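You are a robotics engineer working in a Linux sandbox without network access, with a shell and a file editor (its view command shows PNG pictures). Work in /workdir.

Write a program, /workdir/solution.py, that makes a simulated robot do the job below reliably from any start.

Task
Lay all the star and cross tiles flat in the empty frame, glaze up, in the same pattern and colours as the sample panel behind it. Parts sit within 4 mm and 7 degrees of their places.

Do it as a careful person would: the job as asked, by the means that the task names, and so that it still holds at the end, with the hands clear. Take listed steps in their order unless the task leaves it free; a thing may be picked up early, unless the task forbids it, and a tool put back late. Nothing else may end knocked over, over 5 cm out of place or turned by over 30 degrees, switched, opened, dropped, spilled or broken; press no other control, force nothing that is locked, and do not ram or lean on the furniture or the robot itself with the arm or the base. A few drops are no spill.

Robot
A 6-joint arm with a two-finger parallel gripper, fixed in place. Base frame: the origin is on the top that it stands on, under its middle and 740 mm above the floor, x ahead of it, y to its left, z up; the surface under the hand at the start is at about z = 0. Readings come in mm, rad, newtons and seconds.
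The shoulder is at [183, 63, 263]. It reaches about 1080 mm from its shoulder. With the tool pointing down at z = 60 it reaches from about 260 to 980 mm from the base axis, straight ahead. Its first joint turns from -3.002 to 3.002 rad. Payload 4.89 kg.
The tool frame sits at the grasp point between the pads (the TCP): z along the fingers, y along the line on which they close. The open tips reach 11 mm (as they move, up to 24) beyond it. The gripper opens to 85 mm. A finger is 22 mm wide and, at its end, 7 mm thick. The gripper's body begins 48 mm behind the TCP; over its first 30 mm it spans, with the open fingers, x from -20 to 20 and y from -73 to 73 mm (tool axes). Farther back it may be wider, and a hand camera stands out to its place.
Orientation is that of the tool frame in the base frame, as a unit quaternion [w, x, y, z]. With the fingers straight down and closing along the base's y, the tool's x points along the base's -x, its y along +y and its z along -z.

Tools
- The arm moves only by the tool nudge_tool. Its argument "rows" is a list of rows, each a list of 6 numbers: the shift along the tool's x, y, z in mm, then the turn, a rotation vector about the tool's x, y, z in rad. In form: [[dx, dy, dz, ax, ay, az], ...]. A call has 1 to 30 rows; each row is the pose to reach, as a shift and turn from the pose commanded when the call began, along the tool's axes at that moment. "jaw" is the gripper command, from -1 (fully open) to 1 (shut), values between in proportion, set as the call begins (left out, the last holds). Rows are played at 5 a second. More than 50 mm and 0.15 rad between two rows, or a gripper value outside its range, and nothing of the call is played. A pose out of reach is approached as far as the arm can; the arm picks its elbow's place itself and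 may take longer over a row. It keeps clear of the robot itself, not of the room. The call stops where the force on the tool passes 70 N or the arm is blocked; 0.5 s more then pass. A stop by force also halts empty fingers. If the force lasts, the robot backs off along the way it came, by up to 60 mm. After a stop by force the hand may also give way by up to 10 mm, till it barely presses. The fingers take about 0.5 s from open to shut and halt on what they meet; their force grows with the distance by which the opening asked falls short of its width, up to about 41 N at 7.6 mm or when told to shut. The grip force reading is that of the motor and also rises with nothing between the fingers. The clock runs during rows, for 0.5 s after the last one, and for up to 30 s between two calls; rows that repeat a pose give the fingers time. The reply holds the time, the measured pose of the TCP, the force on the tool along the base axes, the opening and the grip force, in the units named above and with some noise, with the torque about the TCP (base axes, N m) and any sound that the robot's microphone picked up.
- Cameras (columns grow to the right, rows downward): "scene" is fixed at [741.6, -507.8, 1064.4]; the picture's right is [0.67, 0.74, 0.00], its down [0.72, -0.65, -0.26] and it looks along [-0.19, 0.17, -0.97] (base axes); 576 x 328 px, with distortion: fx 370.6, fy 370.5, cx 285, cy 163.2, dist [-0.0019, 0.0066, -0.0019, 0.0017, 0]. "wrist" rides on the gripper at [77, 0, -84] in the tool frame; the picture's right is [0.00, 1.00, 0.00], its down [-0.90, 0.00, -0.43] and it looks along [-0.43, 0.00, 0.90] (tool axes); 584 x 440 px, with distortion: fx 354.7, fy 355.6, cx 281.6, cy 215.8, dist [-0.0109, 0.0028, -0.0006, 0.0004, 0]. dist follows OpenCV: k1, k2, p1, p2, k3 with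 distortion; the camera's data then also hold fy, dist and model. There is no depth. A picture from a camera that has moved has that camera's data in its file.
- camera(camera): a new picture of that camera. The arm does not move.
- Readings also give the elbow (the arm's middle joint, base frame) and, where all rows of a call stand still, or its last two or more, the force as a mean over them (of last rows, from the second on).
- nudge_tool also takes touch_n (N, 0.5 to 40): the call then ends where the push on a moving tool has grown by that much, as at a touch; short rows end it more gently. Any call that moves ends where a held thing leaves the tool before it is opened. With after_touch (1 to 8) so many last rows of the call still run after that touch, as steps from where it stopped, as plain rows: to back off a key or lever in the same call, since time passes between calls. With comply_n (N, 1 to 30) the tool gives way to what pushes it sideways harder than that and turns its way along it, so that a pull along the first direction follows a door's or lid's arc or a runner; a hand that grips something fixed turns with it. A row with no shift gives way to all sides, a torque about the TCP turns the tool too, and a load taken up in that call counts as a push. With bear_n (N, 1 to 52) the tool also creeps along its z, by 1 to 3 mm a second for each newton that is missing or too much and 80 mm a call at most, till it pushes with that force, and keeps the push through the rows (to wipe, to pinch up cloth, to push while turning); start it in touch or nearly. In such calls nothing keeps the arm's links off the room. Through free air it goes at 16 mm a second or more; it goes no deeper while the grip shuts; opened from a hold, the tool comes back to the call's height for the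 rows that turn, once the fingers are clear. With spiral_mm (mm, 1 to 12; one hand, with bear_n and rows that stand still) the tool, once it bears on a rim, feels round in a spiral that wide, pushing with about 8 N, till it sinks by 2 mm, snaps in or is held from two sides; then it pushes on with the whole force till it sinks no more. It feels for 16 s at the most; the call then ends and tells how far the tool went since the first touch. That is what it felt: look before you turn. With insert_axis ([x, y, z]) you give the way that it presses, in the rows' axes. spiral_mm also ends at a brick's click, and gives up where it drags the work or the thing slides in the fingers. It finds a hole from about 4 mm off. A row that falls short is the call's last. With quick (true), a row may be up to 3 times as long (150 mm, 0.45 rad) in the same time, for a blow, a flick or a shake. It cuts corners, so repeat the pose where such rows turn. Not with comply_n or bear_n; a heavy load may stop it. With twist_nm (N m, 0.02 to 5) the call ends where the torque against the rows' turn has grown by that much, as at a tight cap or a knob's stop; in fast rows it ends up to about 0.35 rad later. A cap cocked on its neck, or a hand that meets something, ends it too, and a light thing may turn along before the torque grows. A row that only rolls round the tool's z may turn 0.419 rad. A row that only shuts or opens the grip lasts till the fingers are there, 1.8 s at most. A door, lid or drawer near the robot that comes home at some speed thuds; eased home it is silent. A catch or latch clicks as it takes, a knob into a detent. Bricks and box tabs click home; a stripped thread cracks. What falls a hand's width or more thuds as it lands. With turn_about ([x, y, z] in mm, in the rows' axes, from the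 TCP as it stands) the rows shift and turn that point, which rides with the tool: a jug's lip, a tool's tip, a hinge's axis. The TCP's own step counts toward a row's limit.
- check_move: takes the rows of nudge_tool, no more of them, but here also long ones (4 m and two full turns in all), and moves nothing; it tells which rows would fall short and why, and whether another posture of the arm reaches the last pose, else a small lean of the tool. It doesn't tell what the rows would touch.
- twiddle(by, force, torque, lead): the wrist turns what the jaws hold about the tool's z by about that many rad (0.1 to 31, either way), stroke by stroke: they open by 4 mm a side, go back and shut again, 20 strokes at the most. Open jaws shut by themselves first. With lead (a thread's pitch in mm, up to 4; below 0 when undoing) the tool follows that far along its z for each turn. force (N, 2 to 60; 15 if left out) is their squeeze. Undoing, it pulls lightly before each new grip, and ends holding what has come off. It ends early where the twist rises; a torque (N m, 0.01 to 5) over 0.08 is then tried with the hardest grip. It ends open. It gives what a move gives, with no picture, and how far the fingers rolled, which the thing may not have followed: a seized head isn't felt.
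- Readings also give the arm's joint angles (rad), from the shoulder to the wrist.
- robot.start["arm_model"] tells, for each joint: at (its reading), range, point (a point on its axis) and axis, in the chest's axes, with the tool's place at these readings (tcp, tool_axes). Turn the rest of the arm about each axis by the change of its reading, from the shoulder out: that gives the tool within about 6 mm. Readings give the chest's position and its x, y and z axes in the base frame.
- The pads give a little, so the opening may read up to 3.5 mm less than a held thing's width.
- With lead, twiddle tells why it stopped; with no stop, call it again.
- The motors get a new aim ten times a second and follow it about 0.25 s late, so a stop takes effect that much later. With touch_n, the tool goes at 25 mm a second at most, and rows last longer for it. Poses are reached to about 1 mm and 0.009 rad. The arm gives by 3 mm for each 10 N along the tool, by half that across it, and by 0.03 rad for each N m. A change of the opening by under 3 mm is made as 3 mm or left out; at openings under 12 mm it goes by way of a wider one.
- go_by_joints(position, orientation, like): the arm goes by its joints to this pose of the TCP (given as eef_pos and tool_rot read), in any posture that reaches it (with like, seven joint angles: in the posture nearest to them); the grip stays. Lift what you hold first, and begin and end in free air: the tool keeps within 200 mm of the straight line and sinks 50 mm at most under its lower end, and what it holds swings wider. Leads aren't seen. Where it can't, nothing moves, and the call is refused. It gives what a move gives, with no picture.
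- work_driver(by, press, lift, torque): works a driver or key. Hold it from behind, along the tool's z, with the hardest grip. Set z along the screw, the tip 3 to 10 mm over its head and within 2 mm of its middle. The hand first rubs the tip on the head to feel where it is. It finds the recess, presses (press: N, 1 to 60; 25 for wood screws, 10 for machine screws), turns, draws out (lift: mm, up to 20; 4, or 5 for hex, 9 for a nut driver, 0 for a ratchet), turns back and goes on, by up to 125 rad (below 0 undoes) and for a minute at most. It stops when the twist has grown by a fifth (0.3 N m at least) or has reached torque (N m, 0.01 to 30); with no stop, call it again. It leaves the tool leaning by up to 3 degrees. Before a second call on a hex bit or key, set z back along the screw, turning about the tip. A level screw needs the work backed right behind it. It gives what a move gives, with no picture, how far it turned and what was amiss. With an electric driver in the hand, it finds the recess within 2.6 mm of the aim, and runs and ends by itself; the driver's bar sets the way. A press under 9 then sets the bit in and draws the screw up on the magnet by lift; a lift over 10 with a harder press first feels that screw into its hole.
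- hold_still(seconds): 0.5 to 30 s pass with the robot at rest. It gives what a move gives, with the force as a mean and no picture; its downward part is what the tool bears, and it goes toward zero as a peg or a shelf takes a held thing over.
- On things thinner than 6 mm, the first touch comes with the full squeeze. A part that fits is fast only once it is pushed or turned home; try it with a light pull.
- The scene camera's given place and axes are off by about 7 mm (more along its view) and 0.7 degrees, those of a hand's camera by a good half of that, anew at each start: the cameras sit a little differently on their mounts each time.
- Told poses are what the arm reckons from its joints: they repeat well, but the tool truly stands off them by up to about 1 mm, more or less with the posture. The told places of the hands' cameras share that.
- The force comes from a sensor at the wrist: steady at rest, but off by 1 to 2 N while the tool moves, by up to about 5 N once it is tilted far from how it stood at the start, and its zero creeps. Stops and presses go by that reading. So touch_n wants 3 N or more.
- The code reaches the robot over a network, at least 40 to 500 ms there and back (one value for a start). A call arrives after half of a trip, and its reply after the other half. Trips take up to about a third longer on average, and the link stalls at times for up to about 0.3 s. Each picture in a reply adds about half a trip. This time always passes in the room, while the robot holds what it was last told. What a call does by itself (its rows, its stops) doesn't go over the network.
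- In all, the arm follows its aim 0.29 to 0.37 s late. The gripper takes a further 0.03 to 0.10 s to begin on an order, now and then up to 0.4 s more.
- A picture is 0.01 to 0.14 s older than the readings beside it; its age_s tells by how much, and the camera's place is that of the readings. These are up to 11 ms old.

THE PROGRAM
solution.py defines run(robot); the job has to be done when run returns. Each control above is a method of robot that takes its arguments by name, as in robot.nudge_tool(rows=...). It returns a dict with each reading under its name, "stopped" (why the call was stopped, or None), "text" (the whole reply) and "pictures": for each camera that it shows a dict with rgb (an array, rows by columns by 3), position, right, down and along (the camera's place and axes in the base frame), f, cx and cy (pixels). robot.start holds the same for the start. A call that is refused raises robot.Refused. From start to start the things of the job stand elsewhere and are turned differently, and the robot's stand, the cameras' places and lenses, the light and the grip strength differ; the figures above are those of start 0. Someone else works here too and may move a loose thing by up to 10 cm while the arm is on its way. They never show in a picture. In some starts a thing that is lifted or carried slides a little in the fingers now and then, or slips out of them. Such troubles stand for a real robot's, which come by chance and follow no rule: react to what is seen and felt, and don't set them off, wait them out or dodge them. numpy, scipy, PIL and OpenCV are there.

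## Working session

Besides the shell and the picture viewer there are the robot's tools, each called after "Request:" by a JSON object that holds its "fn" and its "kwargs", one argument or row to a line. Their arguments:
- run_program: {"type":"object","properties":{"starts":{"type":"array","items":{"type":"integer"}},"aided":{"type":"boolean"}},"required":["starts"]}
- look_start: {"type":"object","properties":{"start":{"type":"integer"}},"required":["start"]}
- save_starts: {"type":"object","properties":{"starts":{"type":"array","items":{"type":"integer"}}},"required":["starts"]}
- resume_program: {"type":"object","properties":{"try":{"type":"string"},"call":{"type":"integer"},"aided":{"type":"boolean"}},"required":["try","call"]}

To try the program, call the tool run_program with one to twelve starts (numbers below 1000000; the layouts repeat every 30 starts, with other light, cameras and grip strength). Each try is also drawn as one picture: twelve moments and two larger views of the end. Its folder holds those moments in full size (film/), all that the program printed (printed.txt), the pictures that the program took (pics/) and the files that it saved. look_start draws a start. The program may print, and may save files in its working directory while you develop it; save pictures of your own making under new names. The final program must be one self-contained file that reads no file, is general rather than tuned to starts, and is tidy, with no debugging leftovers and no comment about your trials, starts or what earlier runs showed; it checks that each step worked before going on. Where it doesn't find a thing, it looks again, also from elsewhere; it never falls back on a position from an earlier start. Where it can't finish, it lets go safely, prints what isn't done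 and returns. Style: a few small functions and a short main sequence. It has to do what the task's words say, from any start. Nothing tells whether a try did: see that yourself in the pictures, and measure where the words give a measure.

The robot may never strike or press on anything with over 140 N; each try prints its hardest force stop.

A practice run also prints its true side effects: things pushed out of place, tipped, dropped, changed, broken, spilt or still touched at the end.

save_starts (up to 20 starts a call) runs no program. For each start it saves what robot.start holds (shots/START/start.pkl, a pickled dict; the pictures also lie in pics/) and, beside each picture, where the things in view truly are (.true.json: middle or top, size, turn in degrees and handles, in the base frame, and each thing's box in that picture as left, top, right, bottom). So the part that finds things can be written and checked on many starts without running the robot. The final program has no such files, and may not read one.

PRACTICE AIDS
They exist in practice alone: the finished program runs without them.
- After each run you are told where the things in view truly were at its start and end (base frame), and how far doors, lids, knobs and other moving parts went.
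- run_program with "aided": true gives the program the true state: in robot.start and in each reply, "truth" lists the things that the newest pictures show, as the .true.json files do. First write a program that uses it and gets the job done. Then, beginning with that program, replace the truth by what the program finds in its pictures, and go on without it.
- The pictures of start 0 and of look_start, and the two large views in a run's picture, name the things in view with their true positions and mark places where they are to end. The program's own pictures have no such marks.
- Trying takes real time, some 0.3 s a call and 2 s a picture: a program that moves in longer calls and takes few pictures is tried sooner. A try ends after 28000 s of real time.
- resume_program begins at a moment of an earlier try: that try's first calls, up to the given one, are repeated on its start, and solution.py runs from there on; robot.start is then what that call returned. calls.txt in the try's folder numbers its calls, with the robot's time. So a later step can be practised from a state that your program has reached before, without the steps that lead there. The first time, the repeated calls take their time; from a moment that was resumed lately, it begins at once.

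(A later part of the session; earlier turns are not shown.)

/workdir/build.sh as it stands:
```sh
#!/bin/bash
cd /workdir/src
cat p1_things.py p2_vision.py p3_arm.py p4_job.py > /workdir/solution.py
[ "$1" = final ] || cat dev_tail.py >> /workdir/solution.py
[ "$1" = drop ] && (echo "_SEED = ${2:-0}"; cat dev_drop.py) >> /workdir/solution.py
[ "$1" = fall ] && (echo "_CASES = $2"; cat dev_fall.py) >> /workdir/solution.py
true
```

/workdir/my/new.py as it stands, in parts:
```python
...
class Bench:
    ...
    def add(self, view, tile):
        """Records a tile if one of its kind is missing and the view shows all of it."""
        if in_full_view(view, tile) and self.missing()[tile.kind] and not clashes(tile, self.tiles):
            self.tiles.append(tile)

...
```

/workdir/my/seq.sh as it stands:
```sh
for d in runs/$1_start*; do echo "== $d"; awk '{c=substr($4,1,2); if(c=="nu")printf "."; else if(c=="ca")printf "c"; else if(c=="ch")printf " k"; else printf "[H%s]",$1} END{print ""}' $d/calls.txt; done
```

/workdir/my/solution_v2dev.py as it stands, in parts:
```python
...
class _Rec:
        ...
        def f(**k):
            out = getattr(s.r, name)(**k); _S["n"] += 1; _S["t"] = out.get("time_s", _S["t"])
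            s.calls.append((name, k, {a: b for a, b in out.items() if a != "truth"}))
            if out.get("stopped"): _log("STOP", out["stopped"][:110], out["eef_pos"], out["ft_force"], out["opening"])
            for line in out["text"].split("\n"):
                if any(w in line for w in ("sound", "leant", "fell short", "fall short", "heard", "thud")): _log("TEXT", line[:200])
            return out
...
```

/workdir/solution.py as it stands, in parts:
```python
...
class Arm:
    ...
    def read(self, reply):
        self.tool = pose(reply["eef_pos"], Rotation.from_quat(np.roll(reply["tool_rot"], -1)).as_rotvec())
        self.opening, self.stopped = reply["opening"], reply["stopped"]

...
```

```bash
cd /workdir && grep -n STOP runs/049_start6/log.txt | cut -c1-260; grep -n hold_still runs/049_start6/calls.txt | head -20; cat runs/052_start6/printed.txt; wc -l runs/049_start6/calls.txt
```

```text
58:[211 516s] STOP stopped in row 5: the held thing left the tool; the commanded pose is now the measured one [165.7, 374.3, 65.6] [-0.2, -0.6, -0.5] 37.9
117:[457 983s] STOP stopped in row 4: the force on the tool changed by as much as was asked; the commanded pose now lies on the ro [185.8, 566.4, 55.0] [-1.2, -1.1, 0.2] 75.6
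128:[511 1091s] STOP stopped in row 5: the force on the tool changed by as much as was asked; the commanded pose now lies on the ro [190.2, 511.3, 55.6] [-0.5, 0.0, 0.4] 51.6
130:[518 1099s] STOP stopped in row 6: the force on the tool changed by as much as was asked; the commanded pose now lies on the ro [190.3, 511.0, 55.6] [-0.1, 0.5, 0.9] 51.6
132:[525 1107s] STOP stopped in row 6: the force on the tool changed by as much as was asked; the commanded pose now lies on the ro [190.0, 511.2, 55.8] [-1.2, -0.2, 0.8] 51.6
134:[532 1115s] STOP stopped in row 5: the force on the tool changed by as much as was asked; the commanded pose now lies on the ro [190.6, 510.2, 55.8] [0.0, 0.1, 0.5] 51.6
141:[552 1149s] STOP stopped in row 8: the force on the tool changed by as much as was asked; the commanded pose now lies on the ro [155.2, 467.9, 54.0] [0.0, -0.6, 0.1] 21.1
143:[559 1158s] STOP stopped in row 8: the force on the tool changed by as much as was asked; the commanded pose now lies on the ro [155.6, 467.5, 54.1] [0.1, -0.2, 0.5] 21.1
145:[567 1168s] STOP stopped in row 9: the force on the tool changed by as much as was asked; the commanded pose now lies on the ro [154.9, 467.8, 53.7] [0.1, -0.4, 0.5] 21.1
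147:[574 1177s] STOP stopped in row 9: the force on the tool changed by as much as was asked; the commanded pose now lies on the ro [155.9, 467.7, 54.0] [-0.6, -0.9, 0.9] 21.1
154:[595 1212s] STOP stopped in row 6: the force on the tool changed by as much as was asked; the commanded pose now lies on the ro [149.0, 545.0, 58.9] [-0.6, 0.0, 0.7] 21.6
156:[602 1220s] STOP stopped in row 6: the force on the tool changed by as much as was asked; the commanded pose now lies on the ro [148.7, 545.5, 58.8] [-0.6, -0.8, 1.3] 21.6
158:[609 1229s] STOP stopped in row 6: the force on the tool changed by as much as was asked; the commanded pose now lies on the ro [148.1, 545.6, 58.7] [0.0, 0.0, 0.6] 21.6
160:[616 1237s] STOP stopped in row 6: the force on the tool changed by as much as was asked; the commanded pose now lies on the ro [148.9, 546.0, 58.6] [-0.4, -0.8, 1.3] 21.6
169:[647 1288s] STOP stopped in row 5: the held thing left the tool; the commanded pose is now the measured one [253.8, 473.1, 65.0] [-0.7, 0.1, 0.4] 38.4
183:[697 1372s] STOP stopped in row 19: the force on the tool changed by as much as was asked; the commanded pose now lies on the r [213.5, 776.1, 33.4] [-0.4, 0.2, 1.3] 21.1
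189:[716 1404s] STOP stopped in row 6: the force on the tool changed by as much as was asked; the commanded pose now lies on the ro [147.8, 545.4, 58.3] [-0.7, 0.1, 1.4] 21.1
191:[723 1412s] STOP stopped in row 6: the force on the tool changed by as much as was asked; the commanded pose now lies on the ro [148.1, 545.9, 58.2] [-0.2, -0.3, 1.7] 21.1
193:[730 1421s] STOP stopped in row 6: the force on the tool changed by as much as was asked; the commanded pose now lies on the ro [148.6, 545.3, 58.1] [-0.3, -0.4, 1.9] 21.1
195:[737 1429s] STOP stopped in row 6: the force on the tool changed by as much as was asked; the commanded pose now lies on the ro [148.7, 545.7, 58.1] [0.4, -0.7, 1.2] 21.1
200:[753 1462s] STOP stopped in row 12: the force on the tool changed by as much as was asked; the commanded pose now lies on the r [210.9, 778.8, 34.7] [-0.4, -0.2, 1.0] 49.2
205:[766 1483s] STOP stopped in row 6: the force on the tool changed by as much as was asked; the commanded pose now lies on the ro [185.2, 568.0, 52.0] [-0.8, 0.2, 0.7] 77.3
207:[773 1491s] STOP stopped in row 6: the force on the tool changed by as much as was asked; the commanded pose now lies on the ro [185.3, 568.0, 52.2] [-0.4, 0.8, 1.2] 77.3
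209:[780 1499s] STOP stopped in row 6: the force on the tool changed by as much as was asked; the commanded pose now lies on the ro [184.5, 567.9, 52.1] [-0.5, 0.3, 0.8] 77.3
211:[787 1508s] STOP stopped in row 6: the force on the tool changed by as much as was asked; the commanded pose now lies on the ro [184.3, 567.9, 51.8] [-0.6, 0.6, 0.8] 77.3
218:[807 1542s] STOP stopped in row 7: the force on the tool changed by as much as was asked; the commanded pose now lies on the ro [246.9, 518.1, 46.6] [-0.4, 0.2, 1.5] 77.3
223:[825 1567s] STOP stopped in row 4: the held thing left the tool; the commanded pose is now the measured one [247.1, 516.1, 71.7] [-0.7, 0.0, 0.5] 54.5
230:[843 1596s] STOP stopped in row 6: the force on the tool changed by as much as was asked; the commanded pose now lies on the ro [242.1, 573.9, 54.8] [-0.3, -0.2, 1.7] 51.6
232:[851 1605s] STOP stopped in row 6: the force on the tool changed by as much as was asked; the commanded pose now lies on the ro [242.5, 573.7, 54.9] [0.1, 0.2, 1.7] 51.6
234:[858 1613s] STOP stopped in row 6: the force on the tool changed by as much as was asked; the commanded pose now lies on the ro [242.1, 573.4, 55.0] [-0.1, 0.9, 1.7] 51.6
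236:[865 1621s] STOP stopped in row 6: the force on the tool changed by as much as was asked; the commanded pose now lies on the ro [242.8, 572.6, 55.1] [-0.3, 1.1, 1.3] 51.6
241:[880 1648s] STOP stopped in row 8: the force on the tool changed by as much as was asked; the commanded pose now lies on the ro [246.4, 518.5, 53.8] [0.3, 0.2, 0.8] 0.0
245:[891 1668s] STOP stopped in row 9: the force on the tool changed by as much as was asked; the commanded pose now lies on the ro [247.0, 518.0, 53.9] [-0.2, 0.2, 1.1] 0.0
251:[907 1699s] STOP stopped in row 6: the force on the tool changed by as much as was asked; the commanded pose now lies on the ro [189.2, 512.1, 55.3] [-0.4, -0.7, 0.5] 51.6
253:[914 1707s] STOP stopped in row 5: the force on the tool changed by as much as was asked; the commanded pose now lies on the ro [189.0, 511.6, 55.0] [0.1, -0.2, 0.7] 51.6
255:[921 1715s] STOP stopped in row 6: the force on the tool changed by as much as was asked; the commanded pose now lies on the ro [189.8, 512.4, 55.2] [-0.7, -0.4, 1.6] 51.6
257:[928 1723s] STOP stopped in row 5: the force on the tool changed by as much as was asked; the commanded pose now lies on the ro [189.2, 511.3, 55.5] [0.0, 0.0, 0.7] 51.6
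288:[1051 1928s] STOP stopped in row 6: the force on the tool changed by as much as was asked; the commanded pose now lies on the ro [185.2, 567.3, 52.1] [-0.4, 0.1, 1.0] 77.3
290:[1058 1936s] STOP stopped in row 6: the force on the tool changed by as much as was asked; the commanded pose now lies on the ro [185.5, 566.6, 51.9] [0.2, -0.6, 0.5] 77.3
292:[1065 1944s] STOP stopped in row 6: the force on the tool changed by as much as was asked; the commanded pose now lies on the ro [185.3, 565.8, 52.1] [0.5, 0.1, 0.6] 77.3
294:[1072 1952s] STOP stopped in row 5: the force on the tool changed by as much as was asked; the commanded pose now lies on the ro [185.7, 565.3, 52.1] [0.4, -0.5, 0.9] 77.3
301:[1093 1989s] STOP stopped in row 6: the force on the tool changed by as much as was asked; the commanded pose now lies on the ro [185.0, 567.2, 51.8] [0.1, -0.6, 1.3] 77.3
303:[1100 1997s] STOP stopped in row 6: the force on the tool changed by as much as was asked; the commanded pose now lies on the ro [184.8, 567.8, 52.0] [0.6, -0.5, 1.3] 77.3
305:[1107 2005s] STOP stopped in row 6: the force on the tool changed by as much as was asked; the commanded pose now lies on the ro [185.6, 568.4, 51.6] [0.8, -1.0, 1.3] 77.3
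307:[1114 2013s] STOP stopped in row 6: the force on the tool changed by as much as was asked; the commanded pose now lies on the ro [184.5, 567.6, 51.7] [0.7, -0.3, 2.1] 77.3
314:[1135 2050s] STOP stopped in row 5: the force on the tool changed by as much as was asked; the commanded pose now lies on the ro [184.6, 566.2, 52.4] [-0.7, -0.2, 1.4] 77.3
316:[1142 2059s] STOP stopped in row 6: the force on the tool changed by as much as was asked; the commanded pose now lies on the ro [185.1, 567.2, 51.9] [0.2, -0.8, 0.8] 77.3
318:[1150 2068s] STOP stopped in row 6: the force on the tool changed by as much as was asked; the commanded pose now lies on the ro [184.6, 566.1, 52.2] [0.4, -0.7, 1.6] 77.3
320:[1157 2076s] STOP stopped in row 5: the force on the tool changed by as much as was asked; the commanded pose now lies on the ro [184.5, 566.1, 52.0] [-0.4, -0.6, 0.6] 77.3
342:[1345 2511s] STOP stopped in row 8: the force on the tool changed by as much as was asked; the commanded pose now lies on the ro [246.3, 516.1, 53.9] [0.5, -0.2, 0.8] 0.0
346:[1356 2537s] STOP stopped in row 9: the force on the tool changed by as much as was asked; the commanded pose now lies on the ro [246.8, 516.9, 53.6] [0.7, -0.7, 0.6] 0.0
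359:[1387 2609s] STOP stopped in row 19: the force on the tool changed by as much as was asked; the commanded pose now lies on the r [-11.7, 501.8, 32.1] [0.9, -0.4, 1.1] 21.1
365:[1406 2642s] STOP stopped in row 5: the force on the tool changed by as much as was asked; the commanded pose now lies on the ro [148.7, 547.2, 59.3] [0.4, -1.0, 1.5] 21.1
367:[1413 2650s] STOP stopped in row 6: the force on the tool changed by as much as was asked; the commanded pose now lies on the ro [149.1, 547.1, 59.3] [0.6, -0.5, 0.4] 21.1
369:[1420 2659s] STOP stopped in row 5: the force on the tool changed by as much as was asked; the commanded pose now lies on the ro [148.8, 547.5, 59.4] [0.6, -0.9, 0.5] 21.1
371:[1427 2667s] STOP stopped in row 6: the force on the tool changed by as much as was asked; the commanded pose now lies on the ro [147.8, 547.3, 59.3] [0.6, -1.0, 0.6] 21.1
376:[1443 2701s] STOP stopped in row 12: the force on the tool changed by as much as was asked; the commanded pose now lies on the r [-17.3, 503.4, 34.7] [0.7, -0.8, 0.8] 49.2
387:[1473 2758s] STOP stopped in row 6: the force on the tool changed by as much as was asked; the commanded pose now lies on the ro [147.4, 547.2, 64.3] [0.6, -1.1, 2.2] 21.6
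389:[1480 2767s] STOP stopped in row 7: the force on the tool changed by as much as was asked; the commanded pose now lies on the ro [147.1, 546.9, 59.9] [0.9, -0.3, 0.9] 21.6
391:[1488 2776s] STOP stopped in row 7: the force on the tool changed by as much as was asked; the commanded pose now lies on the ro [147.0, 546.9, 59.9] [0.3, -0.7, 0.7] 21.6
393:[1495 2785s] STOP stopped in row 7: the force on the tool changed by as much as was asked; the commanded pose now lies on the ro [147.7, 546.2, 59.6] [0.1, -0.4, 0.6] 21.6
395:[1499 2795s] STOP stopped in row 19: the force on the tool changed by as much as was asked; the commanded pose now lies on the r [-14.0, 502.4, 34.6] [0.8, -0.3, 0.8] 21.6
401:[1518 2831s] STOP stopped in row 6: the force on the tool changed by as much as was asked; the commanded pose now lies on the ro [184.2, 567.9, 53.2] [0.4, -0.5, 1.1] 77.3
403:[1525 2840s] STOP stopped in row 6: the force on the tool changed by as much as was asked; the commanded pose now lies on the ro [184.4, 568.1, 53.0] [0.1, -0.4, 1.2] 77.3
405:[1532 2848s] STOP stopped in row 6: the force on the tool changed by as much as was asked; the commanded pose now lies on the ro [185.2, 567.1, 53.1] [-0.1, -0.6, 1.0] 77.3
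407:[1539 2856s] STOP stopped in row 5: the force on the tool changed by as much as was asked; the commanded pose now lies on the ro [185.1, 567.1, 53.3] [-0.1, 0.4, 0.2] 77.3
414:[1560 2891s] STOP stopped in row 6: the force on the tool changed by as much as was asked; the commanded pose now lies on the ro [185.6, 566.9, 52.8] [0.4, 0.0, 0.5] 77.3
416:[1567 2899s] STOP stopped in row 5: the force on the tool changed by as much as was asked; the commanded pose now lies on the ro [185.6, 567.2, 53.0] [0.4, -0.9, 0.8] 77.3
418:[1574 2907s] STOP stopped in row 6: the force on the tool changed by as much as was asked; the commanded pose now lies on the ro [185.3, 567.4, 52.7] [-0.2, 0.2, 0.9] 77.3
420:[1582 2916s] STOP stopped in row 6: the force on the tool changed by as much as was asked; the commanded pose now lies on the ro [185.5, 567.8, 52.8] [-0.1, -0.3, 1.2] 77.3
212:212 516.7 s hold_still
458:458 984.3 s hold_still
512:512 1092.1 s hold_still
519:519 1100.2 s hold_still
526:526 1108.2 s hold_still
533:533 1115.9 s hold_still
553:553 1150.2 s hold_still
560:560 1159.1 s hold_still
568:568 1169.1 s hold_still
575:575 1178.1 s hold_still
596:596 1213.0 s hold_still
603:603 1221.5 s hold_still
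610:610 1230.0 s hold_still
617:617 1238.5 s hold_still
648:648 1289.5 s hold_still
698:698 1372.8 s hold_still
717:717 1405.0 s hold_still
724:724 1413.5 s hold_still
731:731 1422.1 s hold_still
738:738 1430.4 s hold_still
All tiles lie in the frame as in the sample.
1757 runs/049_start6/calls.txt
```

```bash
cd /workdir && ./build.sh final && python3 my/lint.py; cp solution.py my/solution_final_v14.py; wc -l solution.py; python3 -c "import ast;ast.parse(open('solution.py').read())"; cat my/t60.py; cat my/t65.py; cat my/t66.py
```

```text
long matches 28
long stand_up 30
1805 lines
1804 solution.py
import cv2,glob,sys,numpy as np
def files(d): return sorted(glob.glob(d+'/pics/*.png'),key=lambda f:(int(f.split('/')[-1].split('_')[0]),f))
ims=[]
for d in sorted(glob.glob(f'runs/{sys.argv[1]}_start*'),key=lambda d:int(d.split('start')[1])):
    fs=[f for f in files(d) if 'wrist' in f]
    pair=[cv2.resize(np.uint8(255*(cv2.imread(f)/255.)**.75),(350,264),interpolation=cv2.INTER_AREA) for f in (fs[5],fs[-1])]
    im=np.hstack(pair); cv2.putText(im,d.split('start')[1],(8,28),0,1,(0,0,255),2); ims.append(im)
ims+=[ims[0]*0]*(len(ims)%2)
cv2.imwrite('my/ends.png',np.vstack([np.hstack(ims[i:i+2]) for i in range(0,len(ims),2)]))
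import numpy as np
D={50:"290 -535 -87|356 -632 94;236 -640 3;223 -438 -86;344 -431 -176|283 -436 -176;228 -499 -87;233 -579 -85;296 -635 2;346 -491 94;352 -570 93|245 -457 -87;331 -532 -86;255 -617 -86;324 -452 -87;249 -538 -132",
80:"290 -535 -87|357 -633 93;237 -639 5;224 -439 -87;346 -431 -176|285 -435 -177;228 -498 -87;233 -579 -87;297 -633 3;348 -492 94;353 -572 93|248 -458 -87;332 -533 -86;256 -617 -87;327 -453 -87;252 -538 -132",
81:"522 -237 1|622 -174 -179;622 -298 92;422 -177 -91;423 -299 1|422 -238 -89;483 -297 0;563 -297 0;481 -179 -179;561 -177 -180;622 -236 91|441 -277 1;521 -198 1;602 -276 46;441 -199 46;522 -278 0",
82:"534 252 -1|635 312 179;633 191 87;433 195 -1;434 313 -93|434 254 -91;493 194 -1;633 251 89;495 313 180;574 192 -1;575 312 179|455 214 -2;535 291 -1;614 212 -1;455 293 0;535 213 -1",
83:"525 260 2|623 323 -178;627 204 92;427 196 2;423 317 -88|487 199 2;425 257 -88;567 202 2;563 321 -178;484 318 -178;624 265 92|446 219 -42;525 300 47;607 222 2;443 299 2;527 220 2",
84:"527 171 2|424 228 -89;626 234 -178;428 108 2;630 113 92|426 169 -88;488 110 1;568 112 2;485 230 -178;628 174 92;566 232 -179|447 129 -44;525 210 1;607 133 -44;445 208 46;527 131 1",
85:"210 536 47|233 650 -133;323 568 137;186 422 47;97 504 -43|142 463 -43;227 466 46;281 524 47;139 548 -133;194 606 -133;278 609 137|184 449 2;180 565 47;295 567 3;126 505 47;241 508 47",
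86:"190 557 41|226 668 -139;305 577 131;153 444 42;75 537 -50|115 492 -49;198 485 41;258 538 41;121 576 -139;181 628 -139;265 622 131|157 474 42;164 586 41;277 579 -5;103 536 40;215 527 86",
87:"541 238 1|641 300 -179;641 180 90;439 298 -90;440 177 1|501 179 1;441 237 -89;582 179 1;580 298 -179;500 297 -179;641 240 92|461 198 -44;541 277 1;621 201 1;459 277 1;541 199 46",
88:"539 256 1|638 317 -180;437 315 -90;639 197 91;440 194 0|440 254 -89;500 195 0;579 196 1;578 316 -179;498 315 -179;638 257 92|460 215 -45;538 297 1;618 217 1;459 295 1;538 216 1",
89:"270 -528 -91|328 -630 88;335 -429 179;208 -627 -2;212 -426 -92|273 -427 178;211 -486 -92;210 -566 -92;332 -490 88;269 -628 -2;331 -570 88|234 -447 -91;231 -526 -91;230 -606 -91;313 -449 -92;311 -529 -92"}
P=[[(a*100.5,b*60.5) for a in(-1,1) for b in(-1,1)],[(a*40,b*60) for a in(-1,1) for b in(-1,1)]+[(100,0),(-100,0)],[(a*80,b*40) for a in(-1,0,1) for b in(-1,1)]]
for k,s in D.items():
    f,*g=s.split('|'); x,y,a=map(float,f.split()); c,sn=np.cos(np.radians(a)),np.sin(np.radians(a)); e=[];r=[];used=set()
    for grp,pl,per in zip(g,P,(90,90,45)):
        for t in grp.split(';'):
            u,v,w=map(float,t.split()); p=np.array([c*(u-x)+sn*(v-y),-sn*(u-x)+c*(v-y)]); d=np.linalg.norm(np.array(pl)-p,axis=1)
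            e.append(d.min()); used.add(pl[d.argmin()]); r.append(abs((w-a+per/2)%per-per/2))
    print(k,'places',len(used),'worst mm %.1f'%max(e),'worst deg',max(r))
import sys; sys.path.insert(0,'my')
from sheet import *
items=[]
for s,h in ((81,261),(81,362),(82,145),(82,394),(82,423),(85,236),(88,76),(89,351)):
    P=pics(f'runs/037_start{s}'); cs=sorted(P); k=next(i for i,c in enumerate(cs) if c>h)
    items+=[(f'{s}:{c}',P[c]) for c in cs[k-1:k+2]]
sheet(items,6,270)
```

Request:
{"fn": "run_program", "kwargs": {
  "starts": [183,186,187,188,189,190,191,193,194,195]
}}

```text
start 183: the program ran to its end; ended at 641 s after 348 calls; force stops 0; side effects: none; picture: runs/053_start183/film.png
truly, at the start (base frame, mm): tile frame middle [527.0, 227.0, 13.0], turned 4.0 degrees; corner tile middle [407.0, 394.0, 7.0], turned -43.0 degrees; corner tile middle [483.0, 374.0, 7.0], turned -9.0 degrees; corner tile middle [579.0, 390.0, 7.0], turned 133.0 degrees; corner tile middle [666.0, 407.0, 7.0], turned 10.0 degrees; edge tile middle [765.0, 170.0, 7.0], turned -177.0 degrees; edge tile middle [732.0, 274.0, 7.0], turned 11.0 degrees; edge tile middle [745.0, 356.0, 7.0], turned -7.0 degrees; edge tile middle [836.0, 268.0, 7.0], turned -4.0 degrees; edge tile middle [897.0, 336.0, 7.0], turned -3.0 degrees; edge tile middle [831.0, 502.0, 7.0], turned -5.0 degrees; white star tile middle [208.0, 255.0, 7.0], turned 6.0 degrees; yellow star tile middle [317.0, 135.0, 7.0], turned -15.0 degrees; blue star tile middle [315.0, 370.0, 7.0], turned 17.0 degrees; blue star tile middle [200.0, 137.0, 7.0], turned -4.0 degrees; yellow star tile middle [180.0, 421.0, 7.0], turned -1.0 degrees
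truly, at the end (base frame, mm): tile frame middle [527.0, 227.0, 13.0], turned 4.0 degrees; corner tile middle [624.0, 294.0, 23.0], turned -176.0 degrees; corner tile middle [630.0, 173.0, 23.0], turned 94.0 degrees; corner tile middle [430.0, 160.0, 23.0], turned 4.0 degrees; corner tile middle [422.0, 282.0, 23.0], turned -86.0 degrees; edge tile middle [483.0, 285.0, 23.0], turned -176.0 degrees; edge tile middle [427.0, 221.0, 23.0], turned -87.0 degrees; edge tile middle [491.0, 164.0, 23.0], turned 4.0 degrees; edge tile middle [570.0, 170.0, 23.0], turned 3.0 degrees; edge tile middle [563.0, 289.0, 23.0], turned -176.0 degrees; edge tile middle [627.0, 233.0, 23.0], turned 93.0 degrees; white star tile middle [450.0, 183.0, 23.0], turned -41.0 degrees; yellow star tile middle [523.0, 267.0, 23.0], turned 3.0 degrees; blue star tile middle [609.0, 192.0, 23.0], turned 4.0 degrees; blue star tile middle [445.0, 262.0, 23.0], turned 3.0 degrees; yellow star tile middle [529.0, 187.0, 23.0], turned -41.0 degrees
All tiles lie in the frame as in the sample.

start 186: the program ran to its end; ended at 642 s after 399 calls; force stops 0; side effects: none; picture: runs/053_start186/film.png
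truly, at the start (base frame, mm): tile frame middle [215.0, 541.0, 13.0], turned 51.0 degrees; corner tile middle [-3.0, 616.0, 7.0], turned 41.0 degrees; corner tile middle [69.0, 611.0, 7.0], turned 40.0 degrees; corner tile middle [54.0, 694.0, 7.0], turned 69.0 degrees; corner tile middle [110.0, 775.0, 7.0], turned 39.0 degrees; edge tile middle [338.0, 708.0, 7.0], turned 24.0 degrees; edge tile middle [258.0, 794.0, 7.0], turned 37.0 degrees; edge tile middle [189.0, 838.0, 7.0], turned 31.0 degrees; edge tile middle [413.0, 782.0, 7.0], turned -124.0 degrees; edge tile middle [376.0, 860.0, 7.0], turned 69.0 degrees; edge tile middle [191.0, 955.0, 7.0], turned 28.0 degrees; white star tile middle [-84.0, 352.0, 7.0], turned 49.0 degrees; yellow star tile middle [82.0, 367.0, 7.0], turned -118.0 degrees; blue star tile middle [-104.0, 561.0, 7.0], turned 34.0 degrees; blue star tile middle [127.0, 259.0, 7.0], turned 55.0 degrees; yellow star tile middle [-154.0, 451.0, 7.0], turned 61.0 degrees
truly, at the end (base frame, mm): tile frame middle [215.0, 541.0, 13.0], turned 51.0 degrees; corner tile middle [233.0, 657.0, 23.0], turned -129.0 degrees; corner tile middle [324.0, 581.0, 23.0], turned 141.0 degrees; corner tile middle [198.0, 425.0, 23.0], turned 51.0 degrees; corner tile middle [105.0, 504.0, 23.0], turned -37.0 degrees; edge tile middle [151.0, 464.0, 23.0], turned -39.0 degrees; edge tile middle [236.0, 472.0, 23.0], turned 51.0 degrees; edge tile middle [287.0, 534.0, 23.0], turned 51.0 degrees; edge tile middle [144.0, 548.0, 23.0], turned -129.0 degrees; edge tile middle [195.0, 610.0, 23.0], turned -129.0 degrees; edge tile middle [278.0, 620.0, 23.0], turned 141.0 degrees; white star tile middle [196.0, 454.0, 23.0], turned 6.0 degrees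; yellow star tile middle [186.0, 566.0, 23.0], turned -129.0 degrees; blue star tile middle [135.0, 506.0, 23.0], turned 6.0 degrees; blue star tile middle [295.0, 578.0, 23.0], turned 51.0 degrees; yellow star tile middle [246.0, 516.0, 23.0], turned 6.0 degrees
All tiles lie in the frame as in the sample.

start 187: the program ran to its end; ended at 640 s after 364 calls; force stops 0; side effects: none; picture: runs/053_start187/film.png
truly, at the start (base frame, mm): tile frame middle [525.0, -248.0, 13.0], turned 3.0 degrees; corner tile middle [422.0, -75.0, 7.0], turned 0.0 degrees; corner tile middle [487.0, -57.0, 7.0], turned 114.0 degrees; corner tile middle [564.0, -78.0, 7.0], turned -25.0 degrees; corner tile middle [637.0, -74.0, 7.0], turned -2.0 degrees; edge tile middle [756.0, -265.0, 7.0], turned -6.0 degrees; edge tile middle [738.0, -130.0, 7.0], turned -34.0 degrees; edge tile middle [762.0, 12.0, 7.0], turned 26.0 degrees; edge tile middle [868.0, -291.0, 7.0], turned 21.0 degrees; edge tile middle [903.0, -136.0, 7.0], turned 12.0 degrees; edge tile middle [772.0, 87.0, 7.0], turned -8.0 degrees; white star tile middle [176.0, -192.0, 7.0], turned 4.0 degrees; yellow star tile middle [317.0, -320.0, 7.0], turned -18.0 degrees; blue star tile middle [332.0, -73.0, 7.0], turned -7.0 degrees; blue star tile middle [178.0, -300.0, 7.0], turned -12.0 degrees; yellow star tile middle [216.0, -43.0, 7.0], turned 28.0 degrees
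truly, at the end (base frame, mm): tile frame middle [525.0, -248.0, 13.0], turned 3.0 degrees; corner tile middle [623.0, -182.0, 23.0], turned -177.0 degrees; corner tile middle [629.0, -303.0, 23.0], turned 93.0 degrees; corner tile middle [428.0, -313.0, 23.0], turned 3.0 degrees; corner tile middle [422.0, -192.0, 23.0], turned -87.0 degrees; edge tile middle [482.0, -189.0, 23.0], turned -178.0 degrees; edge tile middle [425.0, -253.0, 23.0], turned -87.0 degrees; edge tile middle [489.0, -310.0, 23.0], turned 3.0 degrees; edge tile middle [563.0, -186.0, 23.0], turned -177.0 degrees; edge tile middle [568.0, -306.0, 23.0], turned 3.0 degrees; edge tile middle [625.0, -243.0, 23.0], turned 93.0 degrees; white star tile middle [448.0, -291.0, 23.0], turned 48.0 degrees; yellow star tile middle [524.0, -207.0, 23.0], turned 3.0 degrees; blue star tile middle [608.0, -282.0, 23.0], turned 3.0 degrees; blue star tile middle [444.0, -212.0, 23.0], turned 3.0 degrees; yellow star tile middle [527.0, -288.0, 23.0], turned 48.0 degrees
All tiles lie in the frame as in the sample.

start 188: the program ran to its end; ended at 596 s after 335 calls; force stops 0; side effects: none; picture: runs/053_start188/film.png
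truly, at the start (base frame, mm): tile frame middle [478.0, 210.0, 13.0], turned -1.0 degrees; corner tile middle [345.0, 407.0, 7.0], turned 26.0 degrees; corner tile middle [424.0, 395.0, 7.0], turned 47.0 degrees; corner tile middle [523.0, 377.0, 7.0], turned -64.0 degrees; corner tile middle [593.0, 357.0, 7.0], turned -6.0 degrees; edge tile middle [698.0, 264.0, 7.0], turned 10.0 degrees; edge tile middle [680.0, 341.0, 7.0], turned 1.0 degrees; edge tile middle [668.0, 437.0, 7.0], turned 40.0 degrees; edge tile middle [840.0, 233.0, 7.0], turned 2.0 degrees; edge tile middle [805.0, 311.0, 7.0], turned -17.0 degrees; edge tile middle [824.0, 445.0, 7.0], turned -23.0 degrees; white star tile middle [110.0, 259.0, 7.0], turned 2.0 degrees; yellow star tile middle [344.0, 32.0, 7.0], turned 1.0 degrees; blue star tile middle [263.0, 366.0, 7.0], turned 0.0 degrees; yellow star tile middle [155.0, 465.0, 7.0], turned 3.0 degrees; white star tile middle [223.0, 237.0, 7.0], turned 26.0 degrees
truly, at the end (base frame, mm): tile frame middle [478.0, 210.0, 13.0], turned -1.0 degrees; corner tile middle [581.0, 268.0, 23.0], turned 179.0 degrees; corner tile middle [579.0, 147.0, 23.0], turned 89.0 degrees; corner tile middle [379.0, 273.0, 23.0], turned -92.0 degrees; corner tile middle [377.0, 152.0, 23.0], turned -1.0 degrees; edge tile middle [378.0, 213.0, 23.0], turned -92.0 degrees; edge tile middle [438.0, 151.0, 23.0], turned -1.0 degrees; edge tile middle [518.0, 148.0, 23.0], turned -2.0 degrees; edge tile middle [520.0, 269.0, 23.0], turned 179.0 degrees; edge tile middle [440.0, 271.0, 23.0], turned 178.0 degrees; edge tile middle [577.0, 207.0, 23.0], turned 88.0 degrees; white star tile middle [397.0, 172.0, 23.0], turned -46.0 degrees; yellow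 star tile middle [479.0, 249.0, 23.0], turned 44.0 degrees; blue star tile middle [399.0, 252.0, 23.0], turned -46.0 degrees; blue star tile middle [558.0, 168.0, 23.0], turned 43.0 degrees; yellow star tile middle [477.0, 170.0, 23.0], turned -46.0 degrees
All tiles lie in the frame as in the sample.

start 189: the program ran to its end; ended at 564 s after 338 calls; force stops 0; side effects: none; picture: runs/053_start189/film.png
truly, at the start (base frame, mm): tile frame middle [184.0, 566.0, 13.0], turned 45.0 degrees; corner tile middle [9.0, 603.0, 7.0], turned 41.0 degrees; corner tile middle [28.0, 677.0, 7.0], turned 24.0 degrees; corner tile middle [107.0, 682.0, 7.0], turned 37.0 degrees; corner tile middle [113.0, 762.0, 7.0], turned 55.0 degrees; edge tile middle [344.0, 715.0, 7.0], turned 25.0 degrees; edge tile middle [279.0, 795.0, 7.0], turned 57.0 degrees; edge tile middle [184.0, 817.0, 7.0], turned 41.0 degrees; edge tile middle [431.0, 823.0, 7.0], turned 75.0 degrees; edge tile middle [351.0, 874.0, 7.0], turned 37.0 degrees; edge tile middle [208.0, 974.0, 7.0], turned 27.0 degrees; white star tile middle [-73.0, 354.0, 7.0], turned 49.0 degrees; yellow star tile middle [103.0, 356.0, 7.0], turned 38.0 degrees; blue star tile middle [-80.0, 526.0, 7.0], turned 55.0 degrees; blue star tile middle [1.0, 270.0, 7.0], turned 30.0 degrees; yellow star tile middle [-193.0, 573.0, 7.0], turned 105.0 degrees
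truly, at the end (base frame, mm): tile frame middle [184.0, 566.0, 13.0], turned 45.0 degrees; corner tile middle [298.0, 596.0, 23.0], turned 135.0 degrees; corner tile middle [212.0, 680.0, 23.0], turned -135.0 degrees; corner tile middle [156.0, 453.0, 23.0], turned 45.0 degrees; corner tile middle [70.0, 538.0, 23.0], turned -44.0 degrees; edge tile middle [113.0, 495.0, 23.0], turned -45.0 degrees; edge tile middle [114.0, 580.0, 23.0], turned -135.0 degrees; edge tile middle [198.0, 496.0, 23.0], turned 45.0 degrees; edge tile middle [170.0, 636.0, 23.0], turned -135.0 degrees; edge tile middle [255.0, 552.0, 23.0], turned 45.0 degrees; edge tile middle [254.0, 636.0, 23.0], turned 135.0 degrees; white star tile middle [156.0, 481.0, 23.0], turned 0.0 degrees; yellow star tile middle [157.0, 594.0, 23.0], turned 45.0 degrees; blue star tile middle [269.0, 595.0, 23.0], turned 45.0 degrees; blue star tile middle [101.0, 538.0, 23.0], turned 45.0 degrees; yellow star tile middle [213.0, 538.0, 23.0], turned 45.0 degrees
All tiles lie in the frame as in the sample.

start 190: the program ran to its end; ended at 666 s after 360 calls; force stops 0; side effects: none; picture: runs/053_start190/film.png
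truly, at the start (base frame, mm): tile frame middle [524.0, 210.0, 13.0], turned 0.0 degrees; corner tile middle [435.0, 396.0, 7.0], turned 3.0 degrees; corner tile middle [489.0, 384.0, 7.0], turned 0.0 degrees; corner tile middle [546.0, 395.0, 7.0], turned -163.0 degrees; corner tile middle [629.0, 379.0, 7.0], turned 126.0 degrees; edge tile middle [741.0, 246.0, 7.0], turned -10.0 degrees; edge tile middle [750.0, 313.0, 7.0], turned 10.0 degrees; edge tile middle [720.0, 389.0, 7.0], turned 171.0 degrees; edge tile middle [865.0, 258.0, 7.0], turned -30.0 degrees; edge tile middle [868.0, 338.0, 7.0], turned 5.0 degrees; edge tile middle [747.0, 500.0, 7.0], turned -18.0 degrees; white star tile middle [185.0, 256.0, 7.0], turned 8.0 degrees; yellow star tile middle [314.0, 152.0, 7.0], turned -14.0 degrees; blue star tile middle [329.0, 398.0, 7.0], turned 5.0 degrees; blue star tile middle [205.0, 73.0, 7.0], turned 13.0 degrees; yellow star tile middle [215.0, 402.0, 7.0], turned -8.0 degrees
truly, at the end (base frame, mm): tile frame middle [524.0, 210.0, 13.0], turned 0.0 degrees; corner tile middle [624.0, 151.0, 23.0], turned 90.0 degrees; corner tile middle [423.0, 149.0, 23.0], turned 1.0 degrees; corner tile middle [624.0, 271.0, 23.0], turned -179.0 degrees; corner tile middle [423.0, 269.0, 23.0], turned -90.0 degrees; edge tile middle [423.0, 210.0, 23.0], turned -90.0 degrees; edge tile middle [484.0, 149.0, 23.0], turned 0.0 degrees; edge tile middle [564.0, 150.0, 23.0], turned 1.0 degrees; edge tile middle [483.0, 269.0, 23.0], turned -180.0 degrees; edge tile middle [563.0, 271.0, 23.0], turned -179.0 degrees; edge tile middle [624.0, 212.0, 23.0], turned 92.0 degrees; white star tile middle [444.0, 169.0, 23.0], turned -45.0 degrees; yellow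 star tile middle [523.0, 250.0, 23.0], turned 1.0 degrees; blue star tile middle [604.0, 170.0, 23.0], turned -45.0 degrees; blue star tile middle [444.0, 249.0, 23.0], turned 45.0 degrees; yellow star tile middle [524.0, 170.0, 23.0], turned -45.0 degrees
All tiles lie in the frame as in the sample.

start 191: the program ran to its end; ended at 624 s after 352 calls; force stops 0; side effects: none; picture: runs/053_start191/film.png
truly, at the start (base frame, mm): tile frame middle [566.0, -184.0, 13.0], turned -45.0 degrees; corner tile middle [602.0, 26.0, 7.0], turned -27.0 degrees; corner tile middle [642.0, -30.0, 7.0], turned -66.0 degrees; corner tile middle [713.0, -95.0, 7.0], turned -10.0 degrees; corner tile middle [785.0, -136.0, 7.0], turned -54.0 degrees; edge tile middle [723.0, -377.0, 7.0], turned -56.0 degrees; edge tile middle [777.0, -250.0, 7.0], turned -45.0 degrees; edge tile middle [846.0, -192.0, 7.0], turned -12.0 degrees; edge tile middle [850.0, -412.0, 7.0], turned -60.0 degrees; edge tile middle [873.0, -336.0, 7.0], turned 132.0 degrees; edge tile middle [943.0, -252.0, 7.0], turned -9.0 degrees; white star tile middle [342.0, 90.0, 7.0], turned -52.0 degrees; yellow star tile middle [365.0, -268.0, 7.0], turned -27.0 degrees; blue star tile middle [546.0, 96.0, 7.0], turned -26.0 degrees; blue star tile middle [341.0, -55.0, 7.0], turned -49.0 degrees; yellow star tile middle [452.0, 172.0, 7.0], turned -21.0 degrees
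truly, at the end (base frame, mm): tile frame middle [566.0, -184.0, 13.0], turned -45.0 degrees; corner tile middle [680.0, -212.0, 23.0], turned 135.0 degrees; corner tile middle [594.0, -298.0, 23.0], turned 45.0 degrees; corner tile middle [452.0, -155.0, 23.0], turned -45.0 degrees; corner tile middle [538.0, -69.0, 23.0], turned -135.0 degrees; edge tile middle [580.0, -113.0, 23.0], turned 135.0 degrees; edge tile middle [495.0, -113.0, 23.0], turned -135.0 degrees; edge tile middle [496.0, -198.0, 23.0], turned -45.0 degrees; edge tile middle [638.0, -169.0, 23.0], turned 135.0 degrees; edge tile middle [552.0, -256.0, 23.0], turned -45.0 degrees; edge tile middle [636.0, -254.0, 23.0], turned 45.0 degrees; white star tile middle [481.0, -156.0, 23.0], turned -90.0 degrees; yellow star tile middle [595.0, -155.0, 23.0], turned 0.0 degrees; blue star tile middle [537.0, -98.0, 23.0], turned -45.0 degrees; blue star tile middle [594.0, -268.0, 23.0], turned -45.0 degrees; yellow star tile middle [538.0, -212.0, 23.0], turned -45.0 degrees
All tiles lie in the frame as in the sample.

start 193: the program ran to its end; ended at 598 s after 331 calls; force stops 0; side effects: none; picture: runs/053_start193/film.png
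truly, at the start (base frame, mm): tile frame middle [193.0, 563.0, 13.0], turned 47.0 degrees; corner tile middle [-7.0, 654.0, 7.0], turned 36.0 degrees; corner tile middle [70.0, 640.0, 7.0], turned -66.0 degrees; corner tile middle [95.0, 706.0, 7.0], turned 32.0 degrees; corner tile middle [122.0, 768.0, 7.0], turned 69.0 degrees; edge tile middle [329.0, 724.0, 7.0], turned 46.0 degrees; edge tile middle [266.0, 783.0, 7.0], turned 24.0 degrees; edge tile middle [203.0, 864.0, 7.0], turned 69.0 degrees; edge tile middle [447.0, 814.0, 7.0], turned 62.0 degrees; edge tile middle [402.0, 872.0, 7.0], turned 54.0 degrees; edge tile middle [314.0, 943.0, 7.0], turned 42.0 degrees; white star tile middle [-75.0, 356.0, 7.0], turned 58.0 degrees; yellow star tile middle [95.0, 349.0, 7.0], turned 19.0 degrees; blue star tile middle [-97.0, 554.0, 7.0], turned 86.0 degrees; blue star tile middle [85.0, 205.0, 7.0], turned 50.0 degrees; yellow star tile middle [-177.0, 449.0, 7.0], turned 42.0 degrees
truly, at the end (base frame, mm): tile frame middle [193.0, 563.0, 13.0], turned 47.0 degrees; corner tile middle [218.0, 678.0, 23.0], turned -133.0 degrees; corner tile middle [306.0, 595.0, 23.0], turned 137.0 degrees; corner tile middle [167.0, 449.0, 23.0], turned 47.0 degrees; corner tile middle [80.0, 532.0, 23.0], turned -43.0 degrees; edge tile middle [124.0, 491.0, 23.0], turned -44.0 degrees; edge tile middle [208.0, 493.0, 23.0], turned 47.0 degrees; edge tile middle [264.0, 551.0, 23.0], turned 47.0 degrees; edge tile middle [122.0, 575.0, 23.0], turned -133.0 degrees; edge tile middle [178.0, 633.0, 23.0], turned -134.0 degrees; edge tile middle [261.0, 636.0, 23.0], turned 136.0 degrees; white star tile middle [166.0, 478.0, 23.0], turned 46.0 degrees; yellow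 star tile middle [163.0, 590.0, 23.0], turned 47.0 degrees; blue star tile middle [276.0, 595.0, 23.0], turned 47.0 degrees; blue star tile middle [108.0, 533.0, 23.0], turned 47.0 degrees; yellow star tile middle [221.0, 535.0, 23.0], turned 2.0 degrees
All tiles lie in the frame as in the sample.

start 194: the program ran to its end; ended at 645 s after 330 calls; force stops 0; side effects: none; picture: runs/053_start194/film.png
truly, at the start (base frame, mm): tile frame middle [536.0, 219.0, 13.0], turned 1.0 degrees; corner tile middle [408.0, 383.0, 7.0], turned -64.0 degrees; corner tile middle [493.0, 373.0, 7.0], turned 22.0 degrees; corner tile middle [570.0, 399.0, 7.0], turned 17.0 degrees; corner tile middle [658.0, 399.0, 7.0], turned 7.0 degrees; edge tile middle [734.0, 267.0, 7.0], turned -5.0 degrees; edge tile middle [730.0, 337.0, 7.0], turned 0.0 degrees; edge tile middle [758.0, 413.0, 7.0], turned 21.0 degrees; edge tile middle [891.0, 255.0, 7.0], turned -2.0 degrees; edge tile middle [860.0, 331.0, 7.0], turned 159.0 degrees; edge tile middle [868.0, 414.0, 7.0], turned -18.0 degrees; white star tile middle [206.0, 259.0, 7.0], turned -11.0 degrees; yellow star tile middle [317.0, 129.0, 7.0], turned -18.0 degrees; blue star tile middle [315.0, 370.0, 7.0], turned 17.0 degrees; blue star tile middle [197.0, 149.0, 7.0], turned 4.0 degrees; yellow star tile middle [279.0, 481.0, 7.0], turned 22.0 degrees
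truly, at the end (base frame, mm): tile frame middle [536.0, 219.0, 13.0], turned 1.0 degrees; corner tile middle [636.0, 281.0, 23.0], turned -179.0 degrees; corner tile middle [636.0, 160.0, 23.0], turned 92.0 degrees; corner tile middle [436.0, 156.0, 23.0], turned 1.0 degrees; corner tile middle [435.0, 279.0, 23.0], turned -92.0 degrees; edge tile middle [436.0, 218.0, 23.0], turned -89.0 degrees; edge tile middle [497.0, 158.0, 23.0], turned 1.0 degrees; edge tile middle [577.0, 159.0, 23.0], turned 1.0 degrees; edge tile middle [495.0, 278.0, 23.0], turned -179.0 degrees; edge tile middle [576.0, 279.0, 23.0], turned -179.0 degrees; edge tile middle [636.0, 221.0, 23.0], turned 90.0 degrees; white star tile middle [457.0, 178.0, 23.0], turned -45.0 degrees; yellow star tile middle [536.0, 258.0, 23.0], turned 1.0 degrees; blue star tile middle [616.0, 181.0, 23.0], turned 1.0 degrees; blue star tile middle [456.0, 257.0, 23.0], turned 46.0 degrees; yellow star tile middle [536.0, 179.0, 23.0], turned -44.0 degrees
All tiles lie in the frame as in the sample.

start 195: the program ran to its end; ended at 528 s after 322 calls; force stops 0; side effects: none; picture: runs/053_start195/film.png
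truly, at the start (base frame, mm): tile frame middle [305.0, 528.0, 13.0], turned 93.0 degrees; corner tile middle [156.0, 403.0, 7.0], turned 104.0 degrees; corner tile middle [158.0, 487.0, 7.0], turned 98.0 degrees; corner tile middle [154.0, 570.0, 7.0], turned 107.0 degrees; corner tile middle [136.0, 677.0, 7.0], turned 98.0 degrees; edge tile middle [354.0, 757.0, 7.0], turned 96.0 degrees; edge tile middle [288.0, 727.0, 7.0], turned 90.0 degrees; edge tile middle [197.0, 742.0, 7.0], turned 85.0 degrees; edge tile middle [297.0, 905.0, 7.0], turned 91.0 degrees; edge tile middle [216.0, 849.0, 7.0], turned 74.0 degrees; edge tile middle [54.0, 794.0, 7.0], turned 72.0 degrees; white star tile middle [294.0, 187.0, 7.0], turned 90.0 degrees; yellow star tile middle [503.0, 362.0, 7.0], turned 81.0 degrees; blue star tile middle [179.0, 316.0, 7.0], turned 88.0 degrees; blue star tile middle [425.0, 170.0, 7.0], turned 66.0 degrees; yellow star tile middle [191.0, 164.0, 7.0], turned 106.0 degrees
truly, at the end (base frame, mm): tile frame middle [305.0, 528.0, 13.0], turned 93.0 degrees; corner tile middle [240.0, 625.0, 23.0], turned -89.0 degrees; corner tile middle [359.0, 633.0, 23.0], turned -176.0 degrees; corner tile middle [372.0, 432.0, 23.0], turned 95.0 degrees; corner tile middle [251.0, 425.0, 23.0], turned 3.0 degrees; edge tile middle [248.0, 485.0, 23.0], turned -86.0 degrees; edge tile middle [312.0, 428.0, 23.0], turned 3.0 degrees; edge tile middle [366.0, 493.0, 23.0], turned 93.0 degrees; edge tile middle [299.0, 628.0, 23.0], turned -177.0 degrees; edge tile middle [363.0, 572.0, 23.0], turned 93.0 degrees; edge tile middle [243.0, 565.0, 23.0], turned -87.0 degrees; white star tile middle [349.0, 452.0, 23.0], turned 138.0 degrees; yellow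 star tile middle [266.0, 527.0, 23.0], turned 93.0 degrees; blue star tile middle [338.0, 610.0, 23.0], turned 93.0 degrees; blue star tile middle [270.0, 447.0, 23.0], turned 93.0 degrees; yellow star tile middle [345.0, 531.0, 23.0], turned 138.0 degrees
All tiles lie in the frame as in the sample.
```

```bash
cd /workdir && cat > my/t90.py <<'E'
import numpy as np
D={183:"527 227 4|624 294 -176;630 173 94;430 160 4;422 282 -86|483 285 -176;427 221 -87;491 164 4;570 170 3;563 289 -176;627 233 93|450 183 -41;523 267 3;609 192 4;445 262 3;529 187 -41",
186:"215 541 51|233 657 -129;324 581 141;198 425 51;105 504 -37|151 464 -39;236 472 51;287 534 51;144 548 -129;195 610 -129;278 620 141|196 454 6;186 566 -129;135 506 6;295 578 51;246 516 6",
187:"525 -248 3|623 -182 -177;629 -303 93;428 -313 3;422 -192 -87|482 -189 -178;425 -253 -87;489 -310 3;563 -186 -177;568 -306 3;625 -243 93|448 -291 48;524 -207 3;608 -282 3;444 -212 3;527 -288 48",
188:"478 210 -1|581 268 179;579 147 89;379 273 -92;377 152 -1|378 213 -92;438 151 -1;518 148 -2;520 269 179;440 271 178;577 207 88|397 172 -46;479 249 44;399 252 -46;558 168 43;477 170 -46",
189:"184 566 45|298 596 135;212 680 -135;156 453 45;70 538 -44|113 495 -45;114 580 -135;198 496 45;170 636 -135;255 552 45;254 636 135|156 481 0;157 594 45;269 595 45;101 538 45;213 538 45",
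190:"524 210 0|624 151 90;423 149 1;624 271 -179;423 269 -90|423 210 -90;484 149 0;564 150 1;483 269 -180;563 271 -179;624 212 92|444 169 -45;523 250 1;604 170 -45;444 249 45;524 170 -45",
191:"566 -184 -45|680 -212 135;594 -298 45;452 -155 -45;538 -69 -135|580 -113 135;495 -113 -135;496 -198 -45;638 -169 135;552 -256 -45;636 -254 45|481 -156 -90;595 -155 0;537 -98 -45;594 -268 -45;538 -212 -45",
193:"193 563 47|218 678 -133;306 595 137;167 449 47;80 532 -43|124 491 -44;208 493 47;264 551 47;122 575 -133;178 633 -134;261 636 136|166 478 46;163 590 47;276 595 47;108 533 47;221 535 2",
194:"536 219 1|636 281 -179;636 160 92;436 156 1;435 279 -92|436 218 -89;497 158 1;577 159 1;495 278 -179;576 279 -179;636 221 90|457 178 -45;536 258 1;616 181 1;456 257 46;536 179 -44",
195:"305 528 93|240 625 -89;359 633 -176;372 432 95;251 425 3|248 485 -86;312 428 3;366 493 93;299 628 -177;363 572 93;243 565 -87|349 452 138;266 527 93;338 610 93;270 447 93;345 531 138"}
P=[[(a*100.5,b*60.5) for a in(-1,1) for b in(-1,1)],[(a*40,b*60) for a in(-1,1) for b in(-1,1)]+[(100,0),(-100,0)],[(a*80,b*40) for a in(-1,0,1) for b in(-1,1)]]
for k,s in D.items():
    f,*g=s.split('|'); x,y,a=map(float,f.split()); c,sn=np.cos(np.radians(a)),np.sin(np.radians(a)); e=[];r=[];used=set()
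    for grp,pl,per in zip(g,P,(90,90,45)):
        for t in grp.split(';'):
            u,v,w=map(float,t.split()); p=np.array([c*(u-x)+sn*(v-y),-sn*(u-x)+c*(v-y)]); d=np.linalg.norm(np.array(pl)-p,axis=1)
            e.append(d.min()); used.add(pl[d.argmin()]); r.append(abs((w-a+per/2)%per-per/2))
    print(k,'places',len(used),'worst mm %.1f'%max(e),'worst deg',max(r))
E
python3 my/t90.py; python3 my/t60.py 053; bash my/seq.sh 053 | cut -c1-420
```

```text
183 places 15 worst mm 1.7 worst deg 1.0
186 places 15 worst mm 3.0 worst deg 2.0
187 places 15 worst mm 2.0 worst deg 1.0
188 places 15 worst mm 1.7 worst deg 1.0
189 places 15 worst mm 1.9 worst deg 1.0
190 places 15 worst mm 2.0 worst deg 2.0
191 places 15 worst mm 1.5 worst deg 0.0
193 places 15 worst mm 1.9 worst deg 1.0
194 places 15 worst mm 1.6 worst deg 3.0
195 places 15 worst mm 2.8 worst deg 2.0
== runs/053_start183
.c.c.c.c.c.c.c.c.c.c.c k....c.....c.c k....c.......c.c k....c.......c.c k....c.......c.c k....c.......c.c k....c.....c.c k....c.......c.c k....c.....c.c k....c......c.c..c k....c.....c.c k.....c.....c..c k........c k....c.....c.c.c.c k....c.....c.c. k....c.....c.c k......c.....c.c k.....c......c.c k....c.....c.c k....c.....c.c k.......c k....c.....c.c k....c.....c.c.c
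== runs/053_start186
..c.c.c.c.c.c.c.c.c.c.c k....c.....c.c k....c.....c.c k......c.c k....c.....c.c.c.c k....c.....c.c k....c.......c.c k.....c.....c.c.c.c k....c.........c.c k....c.....c.c k....c.....c.c k....c......c..c k....c.....c.c.c k....c.......c.c k....[H228].c.c k.....c......c.c k.........c k.....c.....c.c.c.c k......c.....c.c.c k.....c.........c.c k....c......c.c k.......c k....c......c.c k....c.....c.c k....c......c.c k....c.
== runs/053_start187
..c.c.c.c..c.c.c.c.c.c.c k....c.....c.c.c.c k....c.......c.c k....c.....c.c k....c.....c.c k.....c.........c.c k....c......c.c k......c......c.c k....c.......c.c k....c......c.c k.....c.......c.c k.....c......c..c k....c......c.c.c.c k.....c.....c.c k....c.........c.c k.....c......c.c k.......c k....c.....c.c k.......c k....c.....c.c k.......c k....c.....c.c k.......c k....c.....c.c.c
== runs/053_start188
.c.c.c.c..c.c.c.c.c..c.c.c k....c.....c.c k....c.....c.c k.....c......c.c k....c.....c.c k.....c.........c..c k....c.....c.c k....c.....c.c k.....c.....c.c k......c.....c.c k....c.........c..c k.....c......c.c k....c.....c.c k.......c k....c.....c.c k.....c.......c.c k.......c k....c.....c.c k....c......c.c k.......c k....c.......c.c k....c.........c.c.c
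== runs/053_start189
.c.c.c.c.c.c.c.c.c.c.c k.....c.....c.c.c.c k....c.....c.c k....c.....c.c k....c......c.c k.....c.....c.c k....c........c.c k....c......c.c k.....c.....c.c k....c.....c..c k.......c k....c.....c.c k....c......c.c k.....c.....c.c k.......c k....c......c.c k....c.....c.c k....c.....c.c k....c.....c.c k....c......c.c k.......c k.....c......c.c k....c.......c.c.c
== runs/053_start190
.c.c.c.c.c.c.c.c.c.c.c.c k....c.....c.c k.....c.....c.c k.....c...[H64]..c.c.c.c k....c.....c.c k....c.....c.c k....c.....c.c k....c.....c.c k....c......c..c k.....c......c.c k.....c.....c.c k....c.......c..c k......c.........c.c.c.c k......c........c.c k.....c.........c.c k....c.....c.c k....c.....c.c k....c......c.c k.......c k....c.....c.c k.......c k....c.....c.c k....c.....c.c.c
== runs/053_start191
..c.c.c.c..c.c.c.c.c.c.c.c k....c......c.c k....c.....c.c k....c............c.c k.....c.....c..c k....c.....c.c k.....c.....c.c k.....c......c..c k....c......c..c k.....c.....c.c k.....c......c.c k....c.....c..c k.......c k....c.....c.c.c.c k....c.....c.c k....c.....c.c k....c......c.c k....c......c.c k....c.....c.c k....[H305].c.c.c.c.c.c.c.c k....c.....c.c k....c......c.c.c
== runs/053_start193
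.cc.c.c.c.c..c.c.c.c.c.c.c k.....c.......c..c k.....c.....c.c k.....c.....c.c k....c.....c.c k.....c.......c.c k....c......c.c k....c.....c.c k....c.....c.c k......c.....c.c k....c.....c.c k.....c.c.c..c k.....c......c.c k.......c k....c.....c.c k....c.......c.c k....c.....c.c k....c......c.c k....c.....c.c k.......c k....c.....c.c k.....c......c.c.c
== runs/053_start194
.c.c.c.c.c.c.c.c.c.c.c k....c.....c.c k....c......c.c k....c.....c.c k.....c.....c.c k....c.....c.c k....c.....c.c k....c......c..c k....c.....c.c k....c.......c.c k.....c.....c.c k....c.....c.c k........c k....c.....c.c k....c......c.c k....c.....c.c k....[H242].c.c.c.c.c. k....c.....c.c k....c.........c.c k.......c k....c.........c.c k....c.......c.c.c
== runs/053_start195
..c.c.c.c.c.c.c.c.c.c.c k....c.....c.c k....c.....c.c k.....c......c..c k....c.....c.c k....c......c.c k....c.........c.c k.....c.....c.c k....c.....c.c k....c.....c.c k.....c.....c.c k.......c k.....c.....c.c k.......c k....c.....c.c.c k....c.....c.c k....c.....c.c k....c.......c.c k....c.....c.c k....c.....c.c k.......c k....c........c.c.c
```

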